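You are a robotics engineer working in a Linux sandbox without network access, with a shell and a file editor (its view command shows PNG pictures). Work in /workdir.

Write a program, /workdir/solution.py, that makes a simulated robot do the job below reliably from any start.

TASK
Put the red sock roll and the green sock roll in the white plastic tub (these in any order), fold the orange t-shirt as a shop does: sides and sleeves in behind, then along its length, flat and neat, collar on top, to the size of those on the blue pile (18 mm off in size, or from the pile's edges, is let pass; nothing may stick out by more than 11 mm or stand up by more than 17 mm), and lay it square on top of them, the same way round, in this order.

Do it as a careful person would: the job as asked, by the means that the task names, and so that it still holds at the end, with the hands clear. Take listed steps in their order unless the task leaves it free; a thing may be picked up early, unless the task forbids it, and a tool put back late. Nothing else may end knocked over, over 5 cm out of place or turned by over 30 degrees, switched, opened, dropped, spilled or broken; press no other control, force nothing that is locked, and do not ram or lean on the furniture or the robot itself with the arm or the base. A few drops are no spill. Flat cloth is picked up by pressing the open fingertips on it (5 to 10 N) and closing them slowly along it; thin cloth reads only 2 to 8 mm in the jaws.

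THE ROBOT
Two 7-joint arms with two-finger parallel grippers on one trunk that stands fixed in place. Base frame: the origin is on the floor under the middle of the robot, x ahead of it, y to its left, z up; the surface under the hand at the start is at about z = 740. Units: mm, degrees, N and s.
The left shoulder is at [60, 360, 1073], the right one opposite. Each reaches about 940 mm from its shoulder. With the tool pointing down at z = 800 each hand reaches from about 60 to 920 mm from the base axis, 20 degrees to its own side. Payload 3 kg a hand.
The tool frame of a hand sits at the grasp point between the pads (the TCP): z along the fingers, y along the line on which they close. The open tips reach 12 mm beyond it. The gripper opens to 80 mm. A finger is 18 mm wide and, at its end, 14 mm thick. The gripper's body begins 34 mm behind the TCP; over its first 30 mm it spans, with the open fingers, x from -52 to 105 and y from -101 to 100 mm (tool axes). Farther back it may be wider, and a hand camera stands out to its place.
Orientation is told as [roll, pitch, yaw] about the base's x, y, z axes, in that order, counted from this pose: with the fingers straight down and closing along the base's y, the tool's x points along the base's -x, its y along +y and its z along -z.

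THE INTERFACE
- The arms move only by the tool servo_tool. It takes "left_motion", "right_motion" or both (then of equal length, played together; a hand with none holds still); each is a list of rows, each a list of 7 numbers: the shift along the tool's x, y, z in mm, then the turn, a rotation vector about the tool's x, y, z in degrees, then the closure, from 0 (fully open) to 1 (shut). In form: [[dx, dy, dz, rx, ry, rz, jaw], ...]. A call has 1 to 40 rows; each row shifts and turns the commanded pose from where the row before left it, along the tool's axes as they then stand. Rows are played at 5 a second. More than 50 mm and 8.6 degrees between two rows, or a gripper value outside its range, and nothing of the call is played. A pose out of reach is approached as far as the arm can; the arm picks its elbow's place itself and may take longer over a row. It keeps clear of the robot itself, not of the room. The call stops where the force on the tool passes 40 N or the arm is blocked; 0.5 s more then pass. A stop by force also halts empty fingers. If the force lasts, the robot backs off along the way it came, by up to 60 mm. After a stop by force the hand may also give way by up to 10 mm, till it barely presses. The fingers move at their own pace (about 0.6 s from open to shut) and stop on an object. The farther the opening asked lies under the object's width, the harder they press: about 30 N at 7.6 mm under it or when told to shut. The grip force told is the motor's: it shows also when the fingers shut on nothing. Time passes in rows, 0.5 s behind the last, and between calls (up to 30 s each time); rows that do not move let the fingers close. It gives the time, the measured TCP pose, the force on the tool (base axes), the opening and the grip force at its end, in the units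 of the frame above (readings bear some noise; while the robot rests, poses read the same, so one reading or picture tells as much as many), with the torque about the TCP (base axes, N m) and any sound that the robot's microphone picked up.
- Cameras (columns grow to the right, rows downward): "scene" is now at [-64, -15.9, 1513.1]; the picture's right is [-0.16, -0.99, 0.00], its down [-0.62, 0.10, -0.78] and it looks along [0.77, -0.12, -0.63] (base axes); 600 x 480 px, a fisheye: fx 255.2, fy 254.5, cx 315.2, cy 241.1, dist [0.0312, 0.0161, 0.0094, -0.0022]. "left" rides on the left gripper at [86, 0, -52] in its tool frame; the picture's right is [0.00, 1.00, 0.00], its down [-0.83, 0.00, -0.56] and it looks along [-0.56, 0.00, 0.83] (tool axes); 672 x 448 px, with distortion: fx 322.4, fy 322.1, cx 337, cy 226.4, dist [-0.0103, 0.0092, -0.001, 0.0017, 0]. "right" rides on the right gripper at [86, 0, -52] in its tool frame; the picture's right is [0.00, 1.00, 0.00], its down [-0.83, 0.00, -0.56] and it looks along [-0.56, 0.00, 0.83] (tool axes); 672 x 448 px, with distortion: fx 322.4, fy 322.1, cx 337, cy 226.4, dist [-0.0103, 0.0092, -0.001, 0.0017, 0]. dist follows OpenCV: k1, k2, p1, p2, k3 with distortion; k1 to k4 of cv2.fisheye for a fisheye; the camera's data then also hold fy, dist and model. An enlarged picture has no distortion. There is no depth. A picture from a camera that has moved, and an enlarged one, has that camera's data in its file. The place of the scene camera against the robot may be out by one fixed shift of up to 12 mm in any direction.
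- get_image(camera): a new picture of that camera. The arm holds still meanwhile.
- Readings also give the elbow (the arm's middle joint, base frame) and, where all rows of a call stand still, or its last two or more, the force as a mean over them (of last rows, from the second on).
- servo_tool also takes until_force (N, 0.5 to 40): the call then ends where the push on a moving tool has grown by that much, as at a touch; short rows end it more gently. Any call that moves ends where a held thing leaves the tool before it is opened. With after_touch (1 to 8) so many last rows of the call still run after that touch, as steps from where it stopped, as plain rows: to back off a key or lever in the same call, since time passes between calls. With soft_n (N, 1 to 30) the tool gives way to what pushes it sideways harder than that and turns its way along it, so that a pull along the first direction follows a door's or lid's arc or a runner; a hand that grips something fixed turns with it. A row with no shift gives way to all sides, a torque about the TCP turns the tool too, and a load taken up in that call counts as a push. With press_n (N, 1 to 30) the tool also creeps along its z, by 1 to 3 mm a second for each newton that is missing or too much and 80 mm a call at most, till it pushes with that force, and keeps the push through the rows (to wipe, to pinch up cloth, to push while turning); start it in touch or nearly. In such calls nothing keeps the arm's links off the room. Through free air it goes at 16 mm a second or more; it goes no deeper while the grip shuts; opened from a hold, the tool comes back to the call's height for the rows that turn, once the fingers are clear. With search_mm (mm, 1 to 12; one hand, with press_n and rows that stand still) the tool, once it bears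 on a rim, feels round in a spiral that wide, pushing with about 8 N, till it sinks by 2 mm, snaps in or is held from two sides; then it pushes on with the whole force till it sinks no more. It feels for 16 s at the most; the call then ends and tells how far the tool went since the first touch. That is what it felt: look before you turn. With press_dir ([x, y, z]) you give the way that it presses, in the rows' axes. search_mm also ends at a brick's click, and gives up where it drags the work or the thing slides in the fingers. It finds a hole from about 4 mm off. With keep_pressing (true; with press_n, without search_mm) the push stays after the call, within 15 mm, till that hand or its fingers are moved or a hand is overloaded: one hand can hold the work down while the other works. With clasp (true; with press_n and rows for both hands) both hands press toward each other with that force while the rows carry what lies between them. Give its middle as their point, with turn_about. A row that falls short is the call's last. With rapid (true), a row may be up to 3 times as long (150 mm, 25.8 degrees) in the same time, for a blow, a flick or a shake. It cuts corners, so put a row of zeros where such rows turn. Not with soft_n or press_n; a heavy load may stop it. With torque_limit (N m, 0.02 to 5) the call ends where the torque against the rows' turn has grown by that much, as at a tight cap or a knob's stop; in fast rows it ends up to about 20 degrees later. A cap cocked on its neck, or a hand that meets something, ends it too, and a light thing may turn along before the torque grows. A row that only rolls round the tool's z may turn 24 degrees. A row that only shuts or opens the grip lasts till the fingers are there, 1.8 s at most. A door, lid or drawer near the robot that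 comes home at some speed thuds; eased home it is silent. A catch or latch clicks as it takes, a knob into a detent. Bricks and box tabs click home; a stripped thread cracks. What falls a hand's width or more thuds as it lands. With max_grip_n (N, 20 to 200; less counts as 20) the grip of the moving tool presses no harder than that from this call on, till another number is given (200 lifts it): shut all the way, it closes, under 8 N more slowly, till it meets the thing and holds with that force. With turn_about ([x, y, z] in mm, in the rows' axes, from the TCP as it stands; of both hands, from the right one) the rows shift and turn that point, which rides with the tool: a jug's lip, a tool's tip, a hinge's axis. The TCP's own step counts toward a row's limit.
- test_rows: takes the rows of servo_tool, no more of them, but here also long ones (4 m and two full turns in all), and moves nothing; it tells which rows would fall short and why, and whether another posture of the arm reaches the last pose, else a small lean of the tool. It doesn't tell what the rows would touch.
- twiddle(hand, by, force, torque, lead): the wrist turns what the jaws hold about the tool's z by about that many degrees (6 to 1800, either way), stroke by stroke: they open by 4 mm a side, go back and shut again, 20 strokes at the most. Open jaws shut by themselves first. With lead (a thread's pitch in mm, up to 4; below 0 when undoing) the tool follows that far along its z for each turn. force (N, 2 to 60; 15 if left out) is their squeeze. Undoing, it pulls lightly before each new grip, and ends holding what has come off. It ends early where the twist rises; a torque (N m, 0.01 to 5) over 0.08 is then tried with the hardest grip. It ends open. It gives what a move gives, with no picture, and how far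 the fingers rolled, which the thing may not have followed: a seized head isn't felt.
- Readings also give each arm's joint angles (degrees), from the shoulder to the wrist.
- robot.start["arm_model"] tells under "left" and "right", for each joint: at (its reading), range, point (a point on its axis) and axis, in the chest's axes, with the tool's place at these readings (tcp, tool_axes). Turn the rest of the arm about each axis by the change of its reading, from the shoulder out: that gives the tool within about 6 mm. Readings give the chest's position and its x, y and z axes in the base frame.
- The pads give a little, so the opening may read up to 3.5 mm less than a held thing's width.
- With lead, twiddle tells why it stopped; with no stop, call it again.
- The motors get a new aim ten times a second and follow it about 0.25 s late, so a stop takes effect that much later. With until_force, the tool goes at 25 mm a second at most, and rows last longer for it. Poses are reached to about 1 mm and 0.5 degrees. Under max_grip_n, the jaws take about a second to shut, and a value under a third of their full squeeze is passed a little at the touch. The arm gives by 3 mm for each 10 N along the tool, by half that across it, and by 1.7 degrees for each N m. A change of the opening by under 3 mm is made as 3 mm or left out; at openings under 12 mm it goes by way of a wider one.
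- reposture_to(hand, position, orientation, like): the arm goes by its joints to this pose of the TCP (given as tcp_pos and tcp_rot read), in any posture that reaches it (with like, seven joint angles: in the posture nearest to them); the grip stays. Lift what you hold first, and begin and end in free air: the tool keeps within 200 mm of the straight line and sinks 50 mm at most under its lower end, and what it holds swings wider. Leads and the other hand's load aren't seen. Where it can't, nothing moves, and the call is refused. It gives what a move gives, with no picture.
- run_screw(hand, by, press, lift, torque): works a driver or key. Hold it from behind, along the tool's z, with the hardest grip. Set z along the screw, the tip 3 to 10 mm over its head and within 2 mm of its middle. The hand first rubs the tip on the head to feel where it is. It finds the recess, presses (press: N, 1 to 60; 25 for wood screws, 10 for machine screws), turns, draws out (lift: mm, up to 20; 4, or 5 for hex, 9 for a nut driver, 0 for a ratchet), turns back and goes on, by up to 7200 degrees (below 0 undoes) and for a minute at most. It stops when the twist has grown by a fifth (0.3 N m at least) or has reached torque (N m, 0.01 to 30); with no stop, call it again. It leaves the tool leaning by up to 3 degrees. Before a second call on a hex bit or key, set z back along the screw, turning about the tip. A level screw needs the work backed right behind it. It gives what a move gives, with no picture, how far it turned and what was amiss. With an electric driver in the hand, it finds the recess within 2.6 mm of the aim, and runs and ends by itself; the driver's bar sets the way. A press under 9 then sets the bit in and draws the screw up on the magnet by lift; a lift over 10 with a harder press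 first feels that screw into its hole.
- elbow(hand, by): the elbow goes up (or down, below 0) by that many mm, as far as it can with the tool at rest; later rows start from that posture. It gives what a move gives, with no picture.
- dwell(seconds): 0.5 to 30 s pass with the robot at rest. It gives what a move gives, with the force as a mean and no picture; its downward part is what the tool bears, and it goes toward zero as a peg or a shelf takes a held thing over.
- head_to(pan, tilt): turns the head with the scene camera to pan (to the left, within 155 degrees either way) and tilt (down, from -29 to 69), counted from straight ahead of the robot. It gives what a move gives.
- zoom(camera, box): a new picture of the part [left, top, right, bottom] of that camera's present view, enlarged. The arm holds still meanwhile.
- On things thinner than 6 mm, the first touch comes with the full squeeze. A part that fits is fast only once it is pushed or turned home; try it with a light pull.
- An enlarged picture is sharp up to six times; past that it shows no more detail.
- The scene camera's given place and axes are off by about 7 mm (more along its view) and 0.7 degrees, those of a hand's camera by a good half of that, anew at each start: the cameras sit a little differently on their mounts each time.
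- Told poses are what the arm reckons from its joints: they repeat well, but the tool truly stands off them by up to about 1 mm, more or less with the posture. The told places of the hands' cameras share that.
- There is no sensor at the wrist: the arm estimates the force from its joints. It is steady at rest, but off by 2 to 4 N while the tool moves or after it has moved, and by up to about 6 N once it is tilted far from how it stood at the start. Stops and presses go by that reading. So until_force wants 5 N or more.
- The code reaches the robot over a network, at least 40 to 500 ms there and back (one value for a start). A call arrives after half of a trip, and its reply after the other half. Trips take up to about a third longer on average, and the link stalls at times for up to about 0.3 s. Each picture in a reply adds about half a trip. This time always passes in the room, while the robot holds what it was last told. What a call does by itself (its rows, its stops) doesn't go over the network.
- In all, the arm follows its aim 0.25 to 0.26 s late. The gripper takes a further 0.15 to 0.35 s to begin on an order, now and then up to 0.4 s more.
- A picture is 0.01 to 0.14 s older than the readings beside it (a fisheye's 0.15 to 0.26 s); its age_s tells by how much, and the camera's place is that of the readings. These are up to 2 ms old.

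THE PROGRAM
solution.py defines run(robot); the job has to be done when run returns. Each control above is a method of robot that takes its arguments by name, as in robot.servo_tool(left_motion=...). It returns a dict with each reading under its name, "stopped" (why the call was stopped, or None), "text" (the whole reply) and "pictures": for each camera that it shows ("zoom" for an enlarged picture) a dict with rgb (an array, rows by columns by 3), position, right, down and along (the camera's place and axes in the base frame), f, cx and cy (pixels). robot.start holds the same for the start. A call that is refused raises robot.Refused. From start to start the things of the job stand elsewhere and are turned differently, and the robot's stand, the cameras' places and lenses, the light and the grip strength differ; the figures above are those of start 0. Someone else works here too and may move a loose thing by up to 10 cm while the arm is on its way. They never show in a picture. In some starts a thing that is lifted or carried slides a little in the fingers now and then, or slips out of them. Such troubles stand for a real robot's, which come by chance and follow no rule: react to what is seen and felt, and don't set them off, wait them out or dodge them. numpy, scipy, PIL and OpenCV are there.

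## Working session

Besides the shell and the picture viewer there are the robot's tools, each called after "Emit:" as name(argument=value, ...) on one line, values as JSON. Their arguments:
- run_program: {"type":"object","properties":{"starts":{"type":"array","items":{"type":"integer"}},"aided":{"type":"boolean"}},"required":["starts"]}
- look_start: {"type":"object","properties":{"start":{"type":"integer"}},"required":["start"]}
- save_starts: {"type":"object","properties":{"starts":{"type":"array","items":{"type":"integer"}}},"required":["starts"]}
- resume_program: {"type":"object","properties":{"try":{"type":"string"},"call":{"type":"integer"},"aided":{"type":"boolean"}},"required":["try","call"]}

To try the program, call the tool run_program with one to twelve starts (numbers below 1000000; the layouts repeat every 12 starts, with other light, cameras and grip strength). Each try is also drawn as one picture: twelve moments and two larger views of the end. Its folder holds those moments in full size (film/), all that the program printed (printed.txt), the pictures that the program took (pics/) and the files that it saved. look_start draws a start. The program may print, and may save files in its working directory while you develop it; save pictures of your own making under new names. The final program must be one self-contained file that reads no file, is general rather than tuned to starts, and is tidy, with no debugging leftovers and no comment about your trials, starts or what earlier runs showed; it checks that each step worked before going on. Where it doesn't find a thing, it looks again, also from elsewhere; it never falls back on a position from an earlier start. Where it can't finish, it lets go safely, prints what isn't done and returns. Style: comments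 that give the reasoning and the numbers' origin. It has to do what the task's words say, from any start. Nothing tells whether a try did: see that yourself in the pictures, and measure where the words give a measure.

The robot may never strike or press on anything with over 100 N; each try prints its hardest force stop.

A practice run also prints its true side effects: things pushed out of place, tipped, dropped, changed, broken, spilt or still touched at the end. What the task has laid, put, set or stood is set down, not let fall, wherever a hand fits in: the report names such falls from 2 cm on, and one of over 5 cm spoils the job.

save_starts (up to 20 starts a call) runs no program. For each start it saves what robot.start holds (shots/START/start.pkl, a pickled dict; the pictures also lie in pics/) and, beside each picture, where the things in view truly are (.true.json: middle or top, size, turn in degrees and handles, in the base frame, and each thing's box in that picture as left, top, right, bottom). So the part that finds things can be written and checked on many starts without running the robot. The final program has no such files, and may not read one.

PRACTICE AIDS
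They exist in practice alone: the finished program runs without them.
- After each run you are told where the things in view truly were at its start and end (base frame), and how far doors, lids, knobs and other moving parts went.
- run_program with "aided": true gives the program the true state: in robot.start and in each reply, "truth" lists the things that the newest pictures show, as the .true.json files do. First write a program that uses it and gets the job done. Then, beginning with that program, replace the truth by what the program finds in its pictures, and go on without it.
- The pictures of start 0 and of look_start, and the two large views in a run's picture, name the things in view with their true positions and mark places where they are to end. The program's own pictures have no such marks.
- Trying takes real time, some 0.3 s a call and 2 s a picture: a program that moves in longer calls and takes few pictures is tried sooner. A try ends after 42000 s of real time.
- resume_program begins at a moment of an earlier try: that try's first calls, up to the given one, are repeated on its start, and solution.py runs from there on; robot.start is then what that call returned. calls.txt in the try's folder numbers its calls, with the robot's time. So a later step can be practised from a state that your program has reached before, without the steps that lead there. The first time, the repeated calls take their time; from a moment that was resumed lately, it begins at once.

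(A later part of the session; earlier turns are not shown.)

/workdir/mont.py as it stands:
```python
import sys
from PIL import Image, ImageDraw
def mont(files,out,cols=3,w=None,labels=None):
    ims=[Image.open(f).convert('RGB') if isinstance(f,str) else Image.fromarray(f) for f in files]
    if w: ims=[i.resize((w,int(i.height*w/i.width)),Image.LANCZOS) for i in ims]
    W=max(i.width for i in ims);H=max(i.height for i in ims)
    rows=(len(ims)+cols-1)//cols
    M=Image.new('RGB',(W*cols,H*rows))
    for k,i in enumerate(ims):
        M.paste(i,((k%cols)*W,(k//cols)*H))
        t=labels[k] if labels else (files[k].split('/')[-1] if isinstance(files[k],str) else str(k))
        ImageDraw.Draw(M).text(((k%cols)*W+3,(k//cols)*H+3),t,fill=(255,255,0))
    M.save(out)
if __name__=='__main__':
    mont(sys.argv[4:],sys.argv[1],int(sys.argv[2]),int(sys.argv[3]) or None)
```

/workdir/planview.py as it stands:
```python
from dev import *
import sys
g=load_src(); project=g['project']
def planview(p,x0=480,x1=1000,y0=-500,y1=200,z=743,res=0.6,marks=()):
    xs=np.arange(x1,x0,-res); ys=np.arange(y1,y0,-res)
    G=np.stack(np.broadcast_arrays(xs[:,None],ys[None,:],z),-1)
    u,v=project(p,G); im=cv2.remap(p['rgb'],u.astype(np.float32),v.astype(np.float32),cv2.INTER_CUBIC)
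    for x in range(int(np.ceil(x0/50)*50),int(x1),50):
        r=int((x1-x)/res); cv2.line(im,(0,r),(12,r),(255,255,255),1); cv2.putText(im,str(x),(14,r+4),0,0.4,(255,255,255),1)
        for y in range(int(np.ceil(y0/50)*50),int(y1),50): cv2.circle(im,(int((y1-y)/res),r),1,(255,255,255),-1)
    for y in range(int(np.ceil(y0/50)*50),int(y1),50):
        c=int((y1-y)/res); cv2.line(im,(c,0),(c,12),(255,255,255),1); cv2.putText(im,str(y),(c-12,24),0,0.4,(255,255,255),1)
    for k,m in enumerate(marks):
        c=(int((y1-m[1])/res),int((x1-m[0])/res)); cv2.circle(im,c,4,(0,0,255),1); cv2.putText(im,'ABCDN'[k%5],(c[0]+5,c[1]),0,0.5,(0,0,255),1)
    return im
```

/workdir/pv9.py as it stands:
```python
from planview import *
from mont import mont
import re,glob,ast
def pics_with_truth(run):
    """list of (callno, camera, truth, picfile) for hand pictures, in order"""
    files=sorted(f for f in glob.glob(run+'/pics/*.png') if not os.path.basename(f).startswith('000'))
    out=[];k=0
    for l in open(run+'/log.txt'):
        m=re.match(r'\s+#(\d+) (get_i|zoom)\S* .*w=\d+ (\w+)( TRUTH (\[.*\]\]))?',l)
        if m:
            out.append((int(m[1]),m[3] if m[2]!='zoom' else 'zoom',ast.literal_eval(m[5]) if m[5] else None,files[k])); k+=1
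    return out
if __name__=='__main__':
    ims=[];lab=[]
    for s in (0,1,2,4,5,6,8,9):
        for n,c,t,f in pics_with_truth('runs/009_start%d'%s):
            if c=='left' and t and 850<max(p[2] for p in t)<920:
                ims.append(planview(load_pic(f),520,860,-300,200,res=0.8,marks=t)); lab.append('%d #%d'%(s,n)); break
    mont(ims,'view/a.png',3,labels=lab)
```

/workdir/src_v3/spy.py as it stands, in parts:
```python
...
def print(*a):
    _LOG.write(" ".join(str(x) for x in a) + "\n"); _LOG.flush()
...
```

View /workdir/view/a.png

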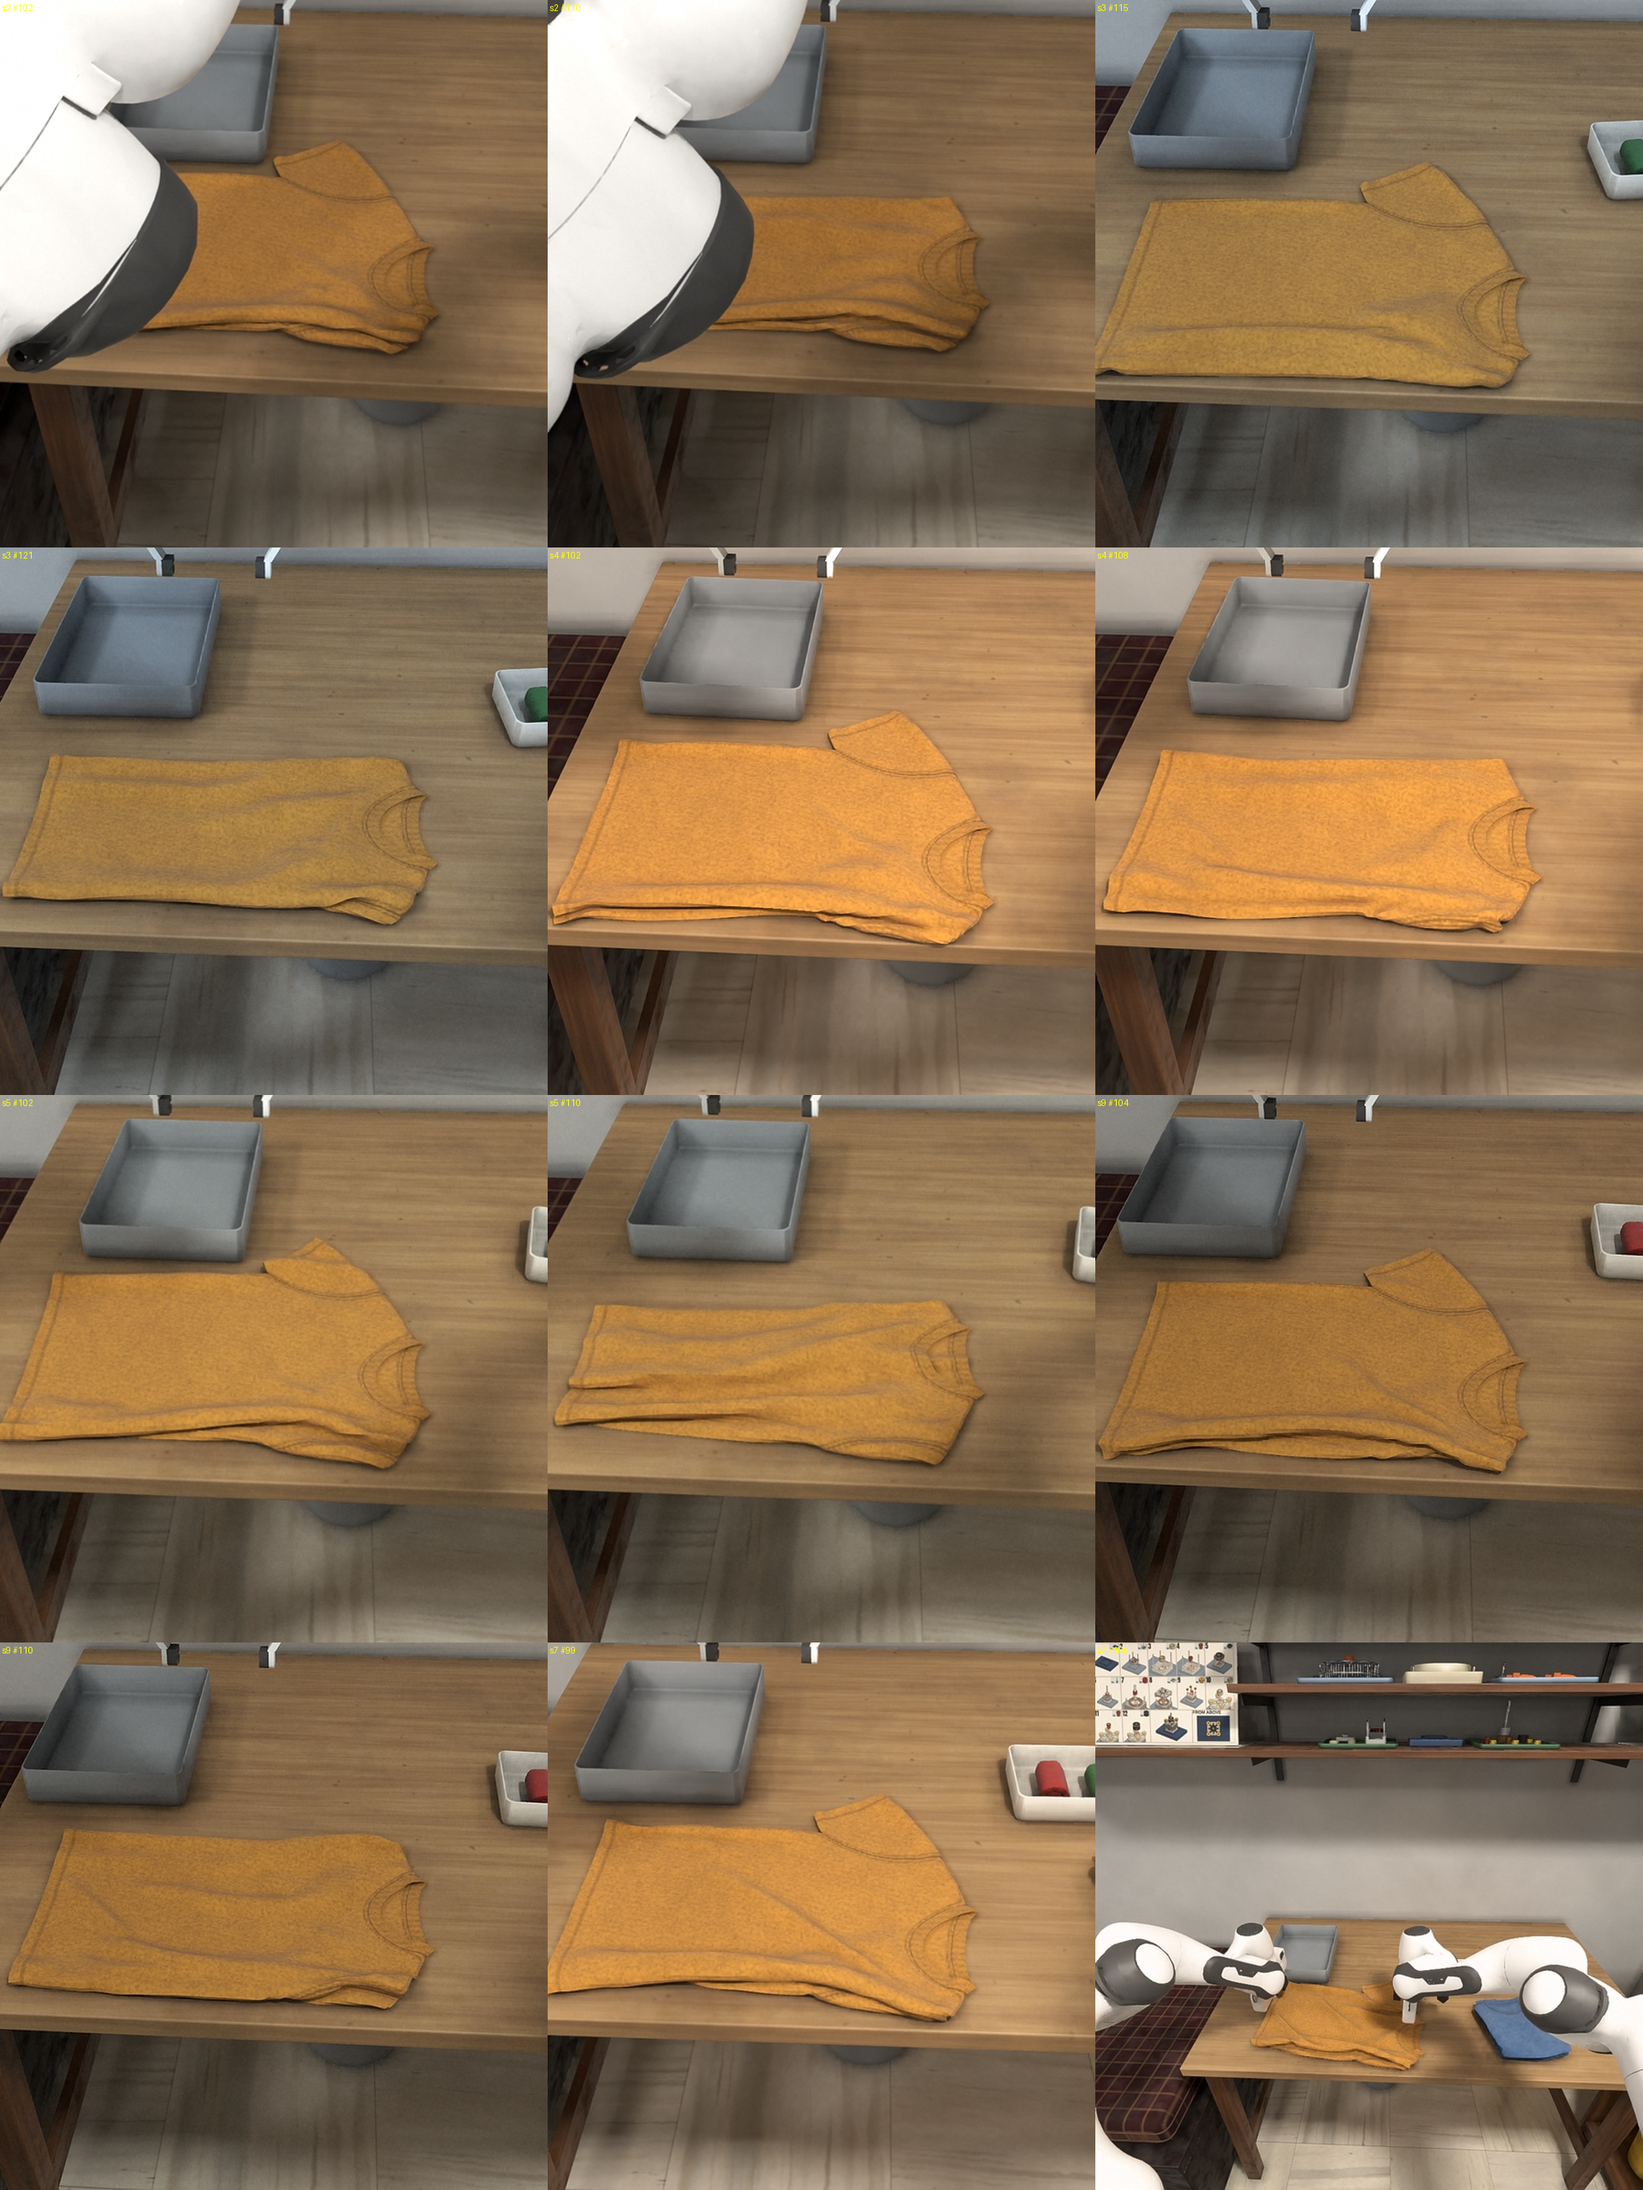

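```bash
cd /workdir; for n in 0 1 6 3 11 7; do echo "=== $n"; grep -nE "^  #" runs/011_start$n/log.txt | awk -v RS='\n' '{print}' | grep -B3 -A3 -E "passed its limit" | cut -c1-200 | sed 's/TRUTH.*//'; done
```

```text
=== 0
57:  #56 get_i t=112.4(+0.0) w=1597 left 
58:  #57 servo t=114.7(+2.3) w=1605 6r  L[557 401 867][  0 -18 -10] w79.8 F[0 1 0] 
59:  #58 servo t=116.4(+1.7) w=1612 5r  L[557 401 789][  0 -18  -9] w79.8 F[-2  1 -3] 
60:  #59 servo t=118.0(+1.6) w=1619 18r  L[599 397 790][  0 -18  -9] w79.8 F[-2 -1 -3] stopped in row 5 (left hand): the force on the tool passed its limit at 40 N (the readings are from after the sto
61:  #60 servo t=120.2(+2.2) w=1628 8r  L[ 666  372 1115][  0 -14   0] w79.8 F[ 0  1 -3] 
62:  #61 get_i t=120.2(+0.0) w=1630 left 
63:  #62 servo t=122.5(+2.3) w=1637 6r  L[634 386 866][  0 -18  -9] w79.8 F[0 0 0] 
=== 1
57:  #56 get_i t=114.8(+0.0) w=1415 left 
58:  #57 servo t=117.2(+2.4) w=1423 6r  L[559 339 866][  0 -18  -4] w79.8 F[-1 -1  1] 
59:  #58 servo t=119.0(+1.8) w=1429 5r  L[559 338 789][  0 -18  -4] w79.8 F[-1 -2  0] 
60:  #59 servo t=120.6(+1.6) w=1436 19r  L[584 337 790][  0 -18  -5] w79.8 F[-1 -1  0] stopped in row 5 (left hand): the force on the tool passed its limit at 40 N (the readings are from after the sto
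61:  #60 servo t=123.1(+2.5) w=1445 8r  L[ 667  324 1115][  0 -14   0] w79.8 F[-1  0  0] 
62:  #61 get_i t=123.1(+0.0) w=1448 left 
63:  #62 servo t=125.5(+2.4) w=1455 6r  L[626 333 866][  0 -18  -5] w79.8 F[ 1 -2  1] 
=== 6
57:  #56 get_i t=126.3(+0.0) w=1774 left 
58:  #57 servo t=129.2(+2.9) w=1782 6r  L[534 475 867][  0 -18  -2] w79.5 F[-1 -1 -1] 
59:  #58 servo t=131.8(+2.6) w=1790 5r  L[534 476 790][  0 -18  -3] w79.5 F[0 0 0] 
60:  #59 servo t=133.2(+1.4) w=1795 19r  L[549 473 790][  0 -18  -3] w79.5 F[-2  0 -1] stopped in row 3 (left hand): the force on the tool passed its limit at 40 N (the readings are from after the sto
61:  #60 servo t=136.4(+3.2) w=1805 8r  L[ 667  466 1114][  0 -14   0] w79.5 F[-1  0 -1] 
62:  #61 get_i t=136.4(+0.0) w=1807 left 
63:  #62 servo t=140.2(+3.8) w=1818 11r  L[757 320 866][  0 -18  87] w79.5 F[0 0 0] 
64:  #63 servo t=142.1(+1.9) w=1825 5r  L[758 321 789][  0 -18  87] w79.5 F[-2  0 -1] 
65:  #64 servo t=145.1(+3.0) w=1837 14r  L[843 420 792][  0 -14  29] w79.5 F[-1  0  0] stopped in row 11 (left hand): the force on the tool passed its limit at 40 N (the readings are from after the st
66:  #65 servo t=147.9(+2.8) w=1845 9r  L[ 666  465 1114][  0 -14   0] w79.5 F[-1  0  0] 
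67:  #66 get_i t=147.9(+0.0) w=1849 left 
68:  #67 servo t=150.6(+2.7) w=1855 6r  L[610 543 867][  0 -18  14] w79.5 F[-1 -1  0] 
69:  #68 servo t=152.6(+2.0) w=1862 5r  L[610 545 815][  0 -18  15] w79.5 F[-1 -1  4] stopped in row 5 (left hand): the force on the tool passed its limit at 54 N (the readings are from after the stop
70:  #69 servo t=155.0(+2.4) w=1871 8r  L[ 669  540 1115][0 6 0] w79.5 F[-2  1  0] 
71:  #70 get_i t=155.0(+0.0) w=1873 left 
72:  #71 servo t=158.0(+3.0) w=1881 7r  L[ 674  249 1114][ 0 10  0] w79.5 F[-1 -1  0] 
=== 3
67:  #66 get_i t=130.3(+0.0) w=1621 left 
68:  #67 servo t=132.8(+2.5) w=1629 7r  L[527 291 867][  0 -18   0] w79.8 F[0 0 0] 
69:  #68 servo t=134.4(+1.6) w=1634 5r  L[527 292 790][  0 -18   0] w79.8 F[ 0 -1  2] 
70:  #69 servo t=138.5(+4.1) w=1650 20r  L[820 293 791][  0 -18   1] w79.8 F[ 0 -1  1] stopped in row 18 (left hand): the force on the tool passed its limit at 40 N (the readings are from after the st
71:  #70 servo t=140.9(+2.4) w=1659 9r  L[ 667  292 1114][  0 -14   0] w79.8 F[1 0 1] 
72:  #71 get_i t=140.9(+0.0) w=1660 left 
73:  #72 servo t=143.8(+2.9) w=1669 6r  L[802 295 866][  0 -18   1] w79.8 F[0 0 0] 
74:  #73 servo t=145.4(+1.6) w=1674 5r  L[802 294 790][  0 -18   1] w79.8 F[0 0 1] 
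75:  #74 servo t=147.1(+1.7) w=1680 8r  L[835 294 789][  0 -18   0] w79.8 F[ 1 -2  2] stopped in row 6 (left hand): the force on the tool passed its limit at 40 N (the readings are from after the stop
76:  #75 servo t=150.3(+3.2) w=1690 9r  L[ 668  292 1114][  0 -14   0] w79.8 F[ 1 -2  0] 
77:  #76 get_i t=150.3(+0.0) w=1692 left 
78:  #77 servo t=152.6(+2.3) w=1700 7r  L[814 297 866][  0 -18   1] w79.8 F[ 1  0 -1] 
=== 11
57:  #56 get_i t=126.9(+0.0) w=1824 left 
58:  #57 servo t=130.6(+3.7) w=1833 6r  L[538 239 867][  0 -18  -4] w79.9 F[ 2 -1  1] 
59:  #58 servo t=132.4(+1.8) w=1840 5r  L[540 239 790][  0 -18  -4] w79.9 F[0 3 1] 
60:  #59 servo t=136.7(+4.3) w=1852 18r  L[856 239 790][  0 -18  -1] w79.9 F[ 0  2 -1] stopped in row 17 (left hand): the force on the tool passed its limit at 53 N (the readings are from after the st
61:  #60 servo t=139.6(+2.9) w=1860 9r  L[ 665  241 1114][  0 -14   0] w79.9 F[-1  0 -1] 
62:  #61 get_i t=139.6(+0.0) w=1863 left 
63:  #62 servo t=142.4(+2.8) w=1869 7r  L[836 207 867][  0 -18  -1] w79.9 F[ 0  2 -1] 
=== 7
57:  #56 get_i t=113.3(+0.0) w=1784 left 
58:  #57 servo t=115.6(+2.3) w=1791 6r  L[553 336 866][  0 -18  -6] w79.6 F[1 2 1] 
59:  #58 servo t=117.2(+1.6) w=1796 5r  L[554 336 789][  0 -18  -6] w79.6 F[-1  0  1] 
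60:  #59 servo t=119.8(+2.6) w=1808 18r  L[703 326 789][  0 -18  -4] w79.6 F[1 0 1] stopped in row 10 (left hand): the force on the tool passed its limit at 40 N (the readings are from after the stop)
61:  #60 servo t=122.0(+2.2) w=1814 8r  L[ 666  317 1115][  0 -14   0] w79.6 F[-1 -1  0] 
62:  #61 get_i t=122.0(+0.0) w=1815 left 
63:  #62 servo t=124.2(+2.2) w=1822 6r  L[698 318 867][  0 -18  -4] w79.6 F[-2  0  1] 
```

```bash
cd /workdir; sed -n 57,78p runs/011_start0/log.txt | cut -c1-170 | sed 's/TRUTH.*//'; python3 - <<'E'
import json
for s in (0,1,6):
    last=None
    for l in open('runs/011_start%d/state.jsonl'%s):
        d=json.loads(l); b=d['boxes'].get('basket')
        if b!=last and b: print(s,d['n'],[round(v) for v in b[0]],[round(v,1) for v in b[1:]])
        last=b
E
python3 - <<'E'
from pv9 import *
ims=[];lab=[]
for s in (0,1,6):
    for n,c,t,f in pics_with_truth('runs/011_start%d'%s):
        if 55<n<72 and c=='left' and len([l for l in lab if l.startswith('s%d'%s)])<3: ims.append(f); lab.append('s%d #%d'%(s,n))
mont(ims,'view/a.png',3,labels=lab)
E
```

```text
  #56 get_i t=112.4(+0.0) w=1597 left 
  #57 servo t=114.7(+2.3) w=1605 6r  L[557 401 867][  0 -18 -10] w79.8 F[0 1 0] 
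  #58 servo t=116.4(+1.7) w=1612 5r  L[557 401 789][  0 -18  -9] w79.8 F[-2  1 -3] 
  #59 servo t=118.0(+1.6) w=1619 18r  L[599 397 790][  0 -18  -9] w79.8 F[-2 -1 -3] stopped in row 5 (left hand): the force on the tool passed its limit at 40 N (the read
  #60 servo t=120.2(+2.2) w=1628 8r  L[ 666  372 1115][  0 -14   0] w79.8 F[ 0  1 -3] 
  #61 get_i t=120.2(+0.0) w=1630 left 
  #62 servo t=122.5(+2.3) w=1637 6r  L[634 386 866][  0 -18  -9] w79.8 F[0 0 0] 
  #63 servo t=124.2(+1.7) w=1643 5r  L[633 387 790][  0 -18  -9] w79.8 F[-1 -1 -1] 
  #64 servo t=127.8(+3.6) w=1656 15r  L[875 371 789][  0 -18   0] w79.8 F[ 0  1 -3] 
  #65 servo t=131.1(+3.3) w=1666 9r  L[ 667  370 1113][  0 -14   0] w79.8 F[0 0 1] 
  #66 get_i t=131.1(+0.0) w=1669 left 
  #67 servo t=133.3(+2.2) w=1676 6r  L[635 386 868][  0 -18  -9] w79.8 F[ 0 -1  0] 
  #68 servo t=135.7(+2.4) w=1683 5r  L[634 384 789][  0 -18  -9] w79.8 F[-1  0 -4] 
  #69 servo t=139.6(+3.9) w=1696 15r  L[876 372 789][  0 -18   0] w79.8 F[-1  0 -2] 
  #70 servo t=142.8(+3.2) w=1708 9r  L[ 669  372 1115][  0 -14   0] w79.8 F[ 1  0 -2] 
  #71 get_i t=142.8(+0.0) w=1710 left 
  #72 servo t=144.6(+1.8) w=1715 3r  L[ 672  250 1114][ 0 10  0] w79.8 F[ 0  0 -1] 
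  #73 get_i t=144.6(+0.0) w=1717 left 
basket [787.8 361. ] -9.071495056152344 lane 134.0
  #74 servo t=147.6(+3.0) w=1726 10r  R[ 672 -120 1115][ 0 10  0] w79.5 F[-1  0  0] 
  #75 get_i t=147.6(+0.0) w=1729 right 
  #76 servo t=151.6(+4.0) w=1742 10r  L[ 672   99 1115][ 0 10  0] w79.8 F[ 0  2 -2] R[ 502 -539 1040][0 0 0] w79.5 F[-1 -2  0] 
0 15 [734, 369] [-9.2, 309.2, 235.0, 800.0]
0 52 [734, 374] [-9.1, 310.8, 242.5, 800.0]
0 56 [735, 372] [-9.5, 310.0, 240.5, 800.0]
0 59 [1050, 372] [0.0, 310.0, 240.5, 800.0]
0 61 [787, 361] [-9.2, 260.1, 234.8, 800.0]
0 64 [1050, 372] [0.0, 310.0, 240.5, 800.0]
0 66 [788, 361] [-9.0, 258.7, 235.0, 800.0]
0 69 [1050, 372] [0.0, 310.0, 240.5, 800.0]
0 71 [788, 361] [-9.1, 258.1, 234.8, 800.0]
0 101 [735, 372] [-9.5, 310.0, 240.5, 800.0]
1 15 [739, 326] [-4.3, 308.0, 234.0, 800.0]
1 52 [739, 326] [-4.3, 308.2, 233.8, 800.0]
1 56 [739, 325] [-4.3, 308.5, 234.1, 800.0]
1 59 [1049, 325] [0.0, 308.5, 234.1, 800.0]
1 61 [777, 322] [-4.5, 252.1, 234.0, 800.0]
1 64 [1049, 325] [0.0, 308.5, 234.1, 800.0]
1 66 [779, 322] [-4.4, 249.9, 233.8, 800.0]
1 69 [1049, 325] [0.0, 308.5, 234.1, 800.0]
1 71 [778, 322] [-4.4, 251.5, 233.9, 800.0]
1 101 [739, 325] [-4.3, 308.5, 234.1, 800.0]
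6 15 [713, 466] [-3.2, 308.4, 233.7, 800.0]
6 52 [713, 466] [-3.1, 308.3, 234.2, 800.0]
6 56 [713, 466] [-3.0, 308.2, 234.5, 800.0]
6 59 [1049, 466] [0.0, 308.2, 234.5, 800.0]
6 61 [764, 463] [87.1, 233.9, 208.2, 800.0]
6 64 [1049, 466] [0.0, 308.2, 234.5, 800.0]
6 66 [769, 585] [14.6, 278.0, 248.4, 800.0]
6 70 [753, 581] [14.6, 311.8, 247.1, 800.0]
6 116 [713, 466] [-3.0, 308.2, 234.5, 800.0]
6 118 [701, 538] [10.4, 309.5, 244.1, 800.0]
6 121 [713, 466] [-3.0, 308.2, 234.5, 800.0]
6 123 [722, 526] [12.4, 308.9, 235.6, 800.0]
6 126 [713, 466] [-3.0, 308.2, 234.5, 800.0]
6 128 [704, 519] [10.6, 308.2, 245.1, 800.0]
```

View /workdir/view/a.png

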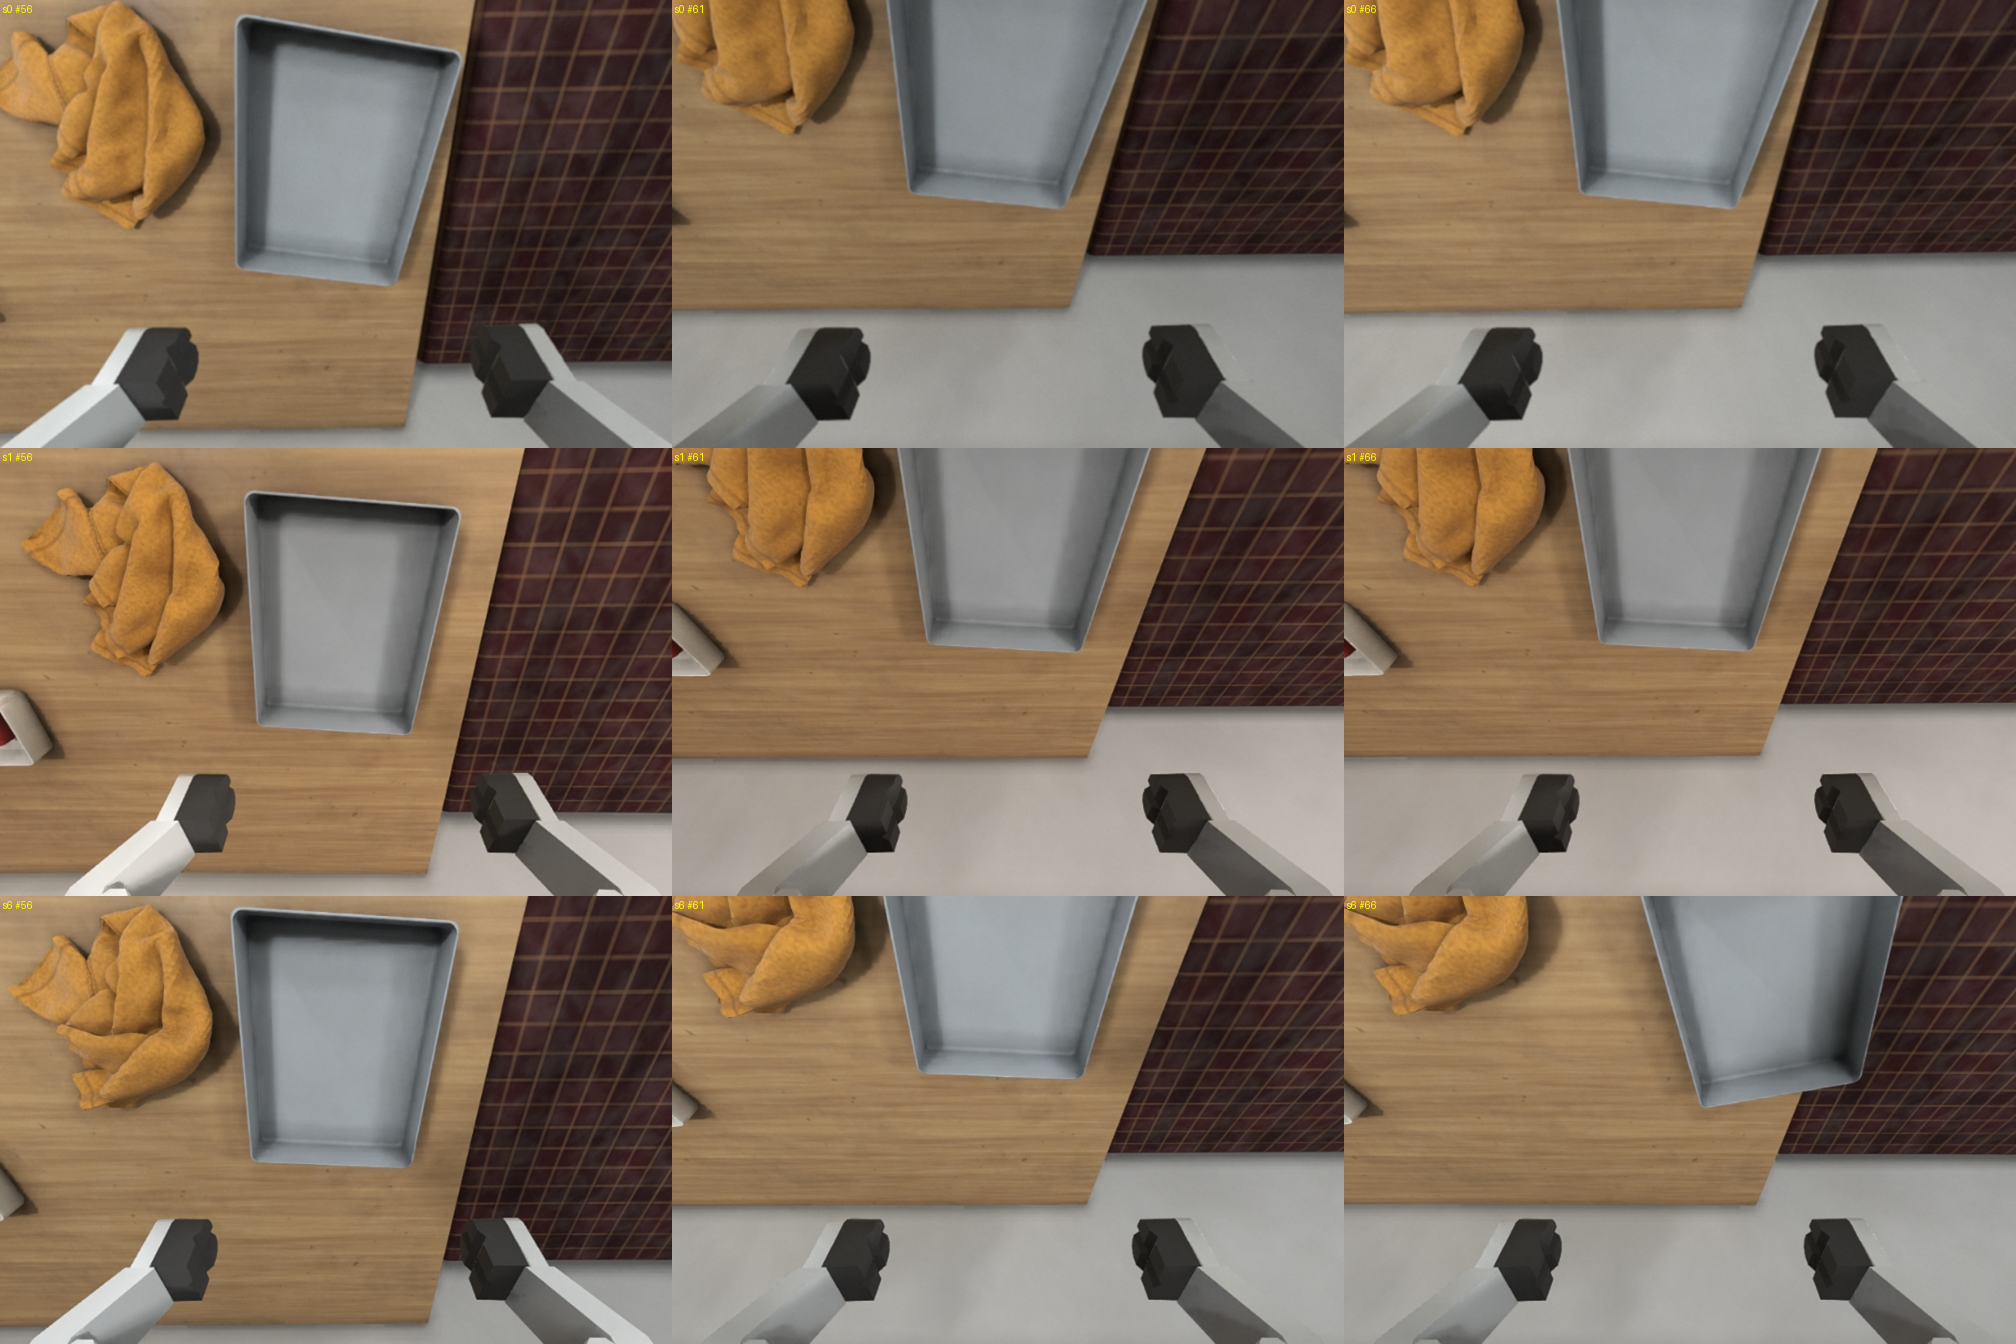

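```bash
cd /workdir; cat src/x5.py | cut -c1-220; grep -hE "L\[.*R\[" runs/008_start0/log.txt | tail -22 | cut -c1-220; tail -5 runs/011_start2/calls.txt | cut -c1-400
```

```text
def run(robot):
    cell = Cell(robot); arms = cell.arms
    try:
        cell.survey()
        print("front", cell.front, "mounts", cell.errors)
        put_socks_away(cell)
        print("socks done")
    except Trouble as t:
        print("TROUBLE", t)
    pile = cell.boxes["pile"]; y = pile.middle[1] + 375
    for far in (["left"] if y > 60 else ["right"] if y < -60 else HANDS):
        near = OTHER[far]; sf, sn = SIDE[far], SIDE[near]
        for yf, lf, yn, ln in [(-180*sf, (0,0), 0, (0,0)), (-180*sf, (0,0), 0, (20,0)), (0, (0,0), 0, (20,0)), (-180*sf, (0,-10*sf), 0, (12,-10*sn))]:
            try:
                cell.travel(**{h: cell.parked(h) for h in HANDS})
                F = pose((757, y), TABLE + 14, yf, 40, lf); N = pose((480, y), TABLE + 14, yn, 40, ln)
                ok = arms.go({far: changed(F, z=CLEAR)}, {near: changed(N, z=CLEAR)}, {far: F, near: N, "speed": 25}, {near: changed(N, xy=(620, y)), "speed": 8})
                print("CONFIG y=%.0f far" % y, far, yf, lf, yn, ln, ok, "gap %.0f" % (arms.at(far)[0] - arms.at(near)[0]), arms.at(far), arms.at(near))
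                arms.go({near: changed(arms.at(near), xy=(480, y))}, {near: changed(arms.at(near), xy=(480, y + 150 * sn), z=CLEAR + 100)})
            except Trouble as t:
                print("TROUBLE", t)
    try:
        cell.travel(**{h: cell.parked(h) for h in HANDS})
        pile = cell.find("pile", "right"); side = across(heading(pile.turn))
        at = lambda d, z, w: pose(pile.middle + d * side, z, pile.turn + 90, OPEN, 15 * w * side)
        cell.travel(right=at(-140, CLEAR, 1))
        arms.go({"right": at(-140, TABLE + 12, 1), "speed": 20}, {"right": at(-110, TABLE + 12, 1), "speed": 10}, {"right": at(40, TABLE + 12, 1), "speed": 20})
        print("pushed", arms.force("right"))
        arms.go({"right": at(10, TABLE + 12, 1)})
        b = cell.find("pile", "right"); print("pile", pile.middle, pile.turn, "->", b.middle, b.turn)
    except Trouble as t:
        print("TROUBLE", t)
  #63 servo t=130.4(+5.7) w=482 25r  L[ 521  471 1041][0 0 0] w78.0 F[ 1  1 -1] R[ 521 -471 1044][0 0 0] w80.1 F[0 0 1] 
  #64 servo t=139.4(+9.0) w=509 40r  L[753 -16 763][  0   2 180] w40.2 F[ 0  2 -1] R[492 -16 764][  0 -20   0] w39.9 F[ 0 -3  1] 
  #65 servo t=142.7(+3.3) w=520 16r  L[756 -16 766][   1    2 -180] w40.2 F[ 0 -1  0] R[589 -17 765][  0 -20   0] w39.9 F[-1 -2  0] right hand out of reach, approached as far as the arm can: row 13 (row 13: the arm would
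  #67 servo t=151.2(+5.9) w=545 25r  L[ 520  470 1042][0 0 0] w78.0 F[ 1  0 -2] R[ 519 -470 1044][0 0 0] w78.3 F[ 0 -2 -1] 
  #68 servo t=160.2(+9.0) w=568 40r  L[756 -16 764][-1 -2  0] w40.2 F[ 1 -3  0] R[564 -17 764][  0 -20   0] w40.5 F[-1 -2 -1] 
  #69 servo t=161.7(+1.5) w=573 7r  L[756 -16 766][-1 -2  0] w40.2 F[ 0  0 -1] R[582 -16 765][  0 -20   0] w40.5 F[-1 -3  0] right hand out of reach, approached as far as the arm can: row 4 (row 4: the arm would meet the
  #71 servo t=169.0(+4.7) w=596 16r  L[ 520  471 1039][0 0 0] w80.1 F[-1  1 -2] R[ 519 -470 1044][0 0 0] w80.1 F[ 0 -1  0] 
  #72 servo t=177.7(+8.7) w=619 40r  L[758 -16 766][ 10   0 180] w39.0 F[ 0 -2  0] R[491 -17 767][ 10 -12  -1] w39.9 F[ 1 -2  0] 
  #73 servo t=182.1(+4.4) w=634 16r  L[756 -13 766][ 10   0 180] w39.0 F[ 1 -1 -1] R[601 -17 766][ 10 -12  -1] w39.9 F[-2 -2  0] right hand out of reach, approached as far as the arm can: row 15 (row 15: the arm would me
  #75 servo t=191.3(+5.9) w=662 25r  L[ 518  469 1042][0 0 0] w80.1 F[ 1  1 -3] R[ 521 -470 1043][0 0 0] w78.0 F[ 0 -1  0] 
  #76 servo t=200.0(+8.7) w=689 40r  L[486 -15 766][0 0 0] w39.9 F[-1  1  0] R[758 -16 765][  0   0 180] w39.9 F[-2 -4  2] 
  #77 servo t=201.8(+1.8) w=696 17r  L[519 -17 765][0 0 0] w39.9 F[ 1  0 -2] R[757 -17 766][   0    0 -180] w39.9 F[ 0 -2  1] left hand out of reach, approached as far as the arm can: row 5 (row 5: the arm would meet the
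  #79 servo t=209.8(+5.9) w=719 25r  L[ 519  469 1044][0 0 0] w79.8 F[ 0 -2 -1] R[ 517 -469 1043][0 0 0] w79.8 F[ 0 -1 -1] 
  #80 servo t=218.5(+8.7) w=743 40r  L[485 -16 765][  0 -20   0] w39.9 F[-2  0 -2] R[756 -16 766][   0    0 -180] w39.0 F[-1 -1 -2] 
  #81 servo t=222.4(+3.9) w=755 17r  L[597 -16 766][  0 -20   0] w39.9 F[ 0  0 -2] R[757 -16 766][   0    0 -180] w39.0 F[ 0 -1  0] left hand out of reach, approached as far as the arm can: row 16 (row 16: the arm would 
  #83 servo t=230.6(+5.7) w=779 25r  L[ 522  470 1044][0 0 0] w78.0 F[ 0 -1 -3] R[ 519 -472 1040][0 0 0] w79.8 F[2 0 0] 
  #84 servo t=239.3(+8.7) w=803 40r  L[563 -17 765][  0 -20   0] w40.2 F[-1  1 -4] R[755 -17 763][0 0 0] w39.9 F[-1 -1  2] 
  #85 servo t=240.9(+1.6) w=808 7r  L[592 -15 765][  0 -20   0] w40.2 F[-1 -1 -1] R[757 -16 766][0 0 0] w39.9 F[-2 -1  0] left hand out of reach, approached as far as the arm can: row 5 (row 5: the arm would meet the oth
  #87 servo t=247.1(+3.7) w=825 15r  L[ 519  471 1044][0 0 0] w80.1 F[-1  1  0] R[ 521 -472 1040][1 0 0] w79.8 F[-2  0 -1] 
  #88 servo t=256.6(+9.5) w=850 40r  L[488 -13 764][-10 -12   2] w39.9 F[-1  1 -1] R[757 -20 761][ -9   0 180] w39.0 F[-1 -2 -1] 
  #89 servo t=260.5(+3.9) w=859 17r  L[601 -15 766][-10 -12   1] w39.9 F[ 1  0 -2] R[758 -18 766][-10   0 180] w39.0 F[-1 -2 -3] left hand out of reach, approached as far as the arm can: row 16 (row 16: the arm would mee
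  #91 servo t=268.9(+5.8) w=881 25r  L[ 522  470 1043][0 0 0] w78.0 F[-2  0 -2] R[ 522 -471 1044][0 0 0] w78.0 F[ 0 -1  0] 
117 286.0 s get_image
118 292.1 s servo_tool
119 294.1 s servo_tool
120 294.4 s zoom
121 296.0 s servo_tool
```

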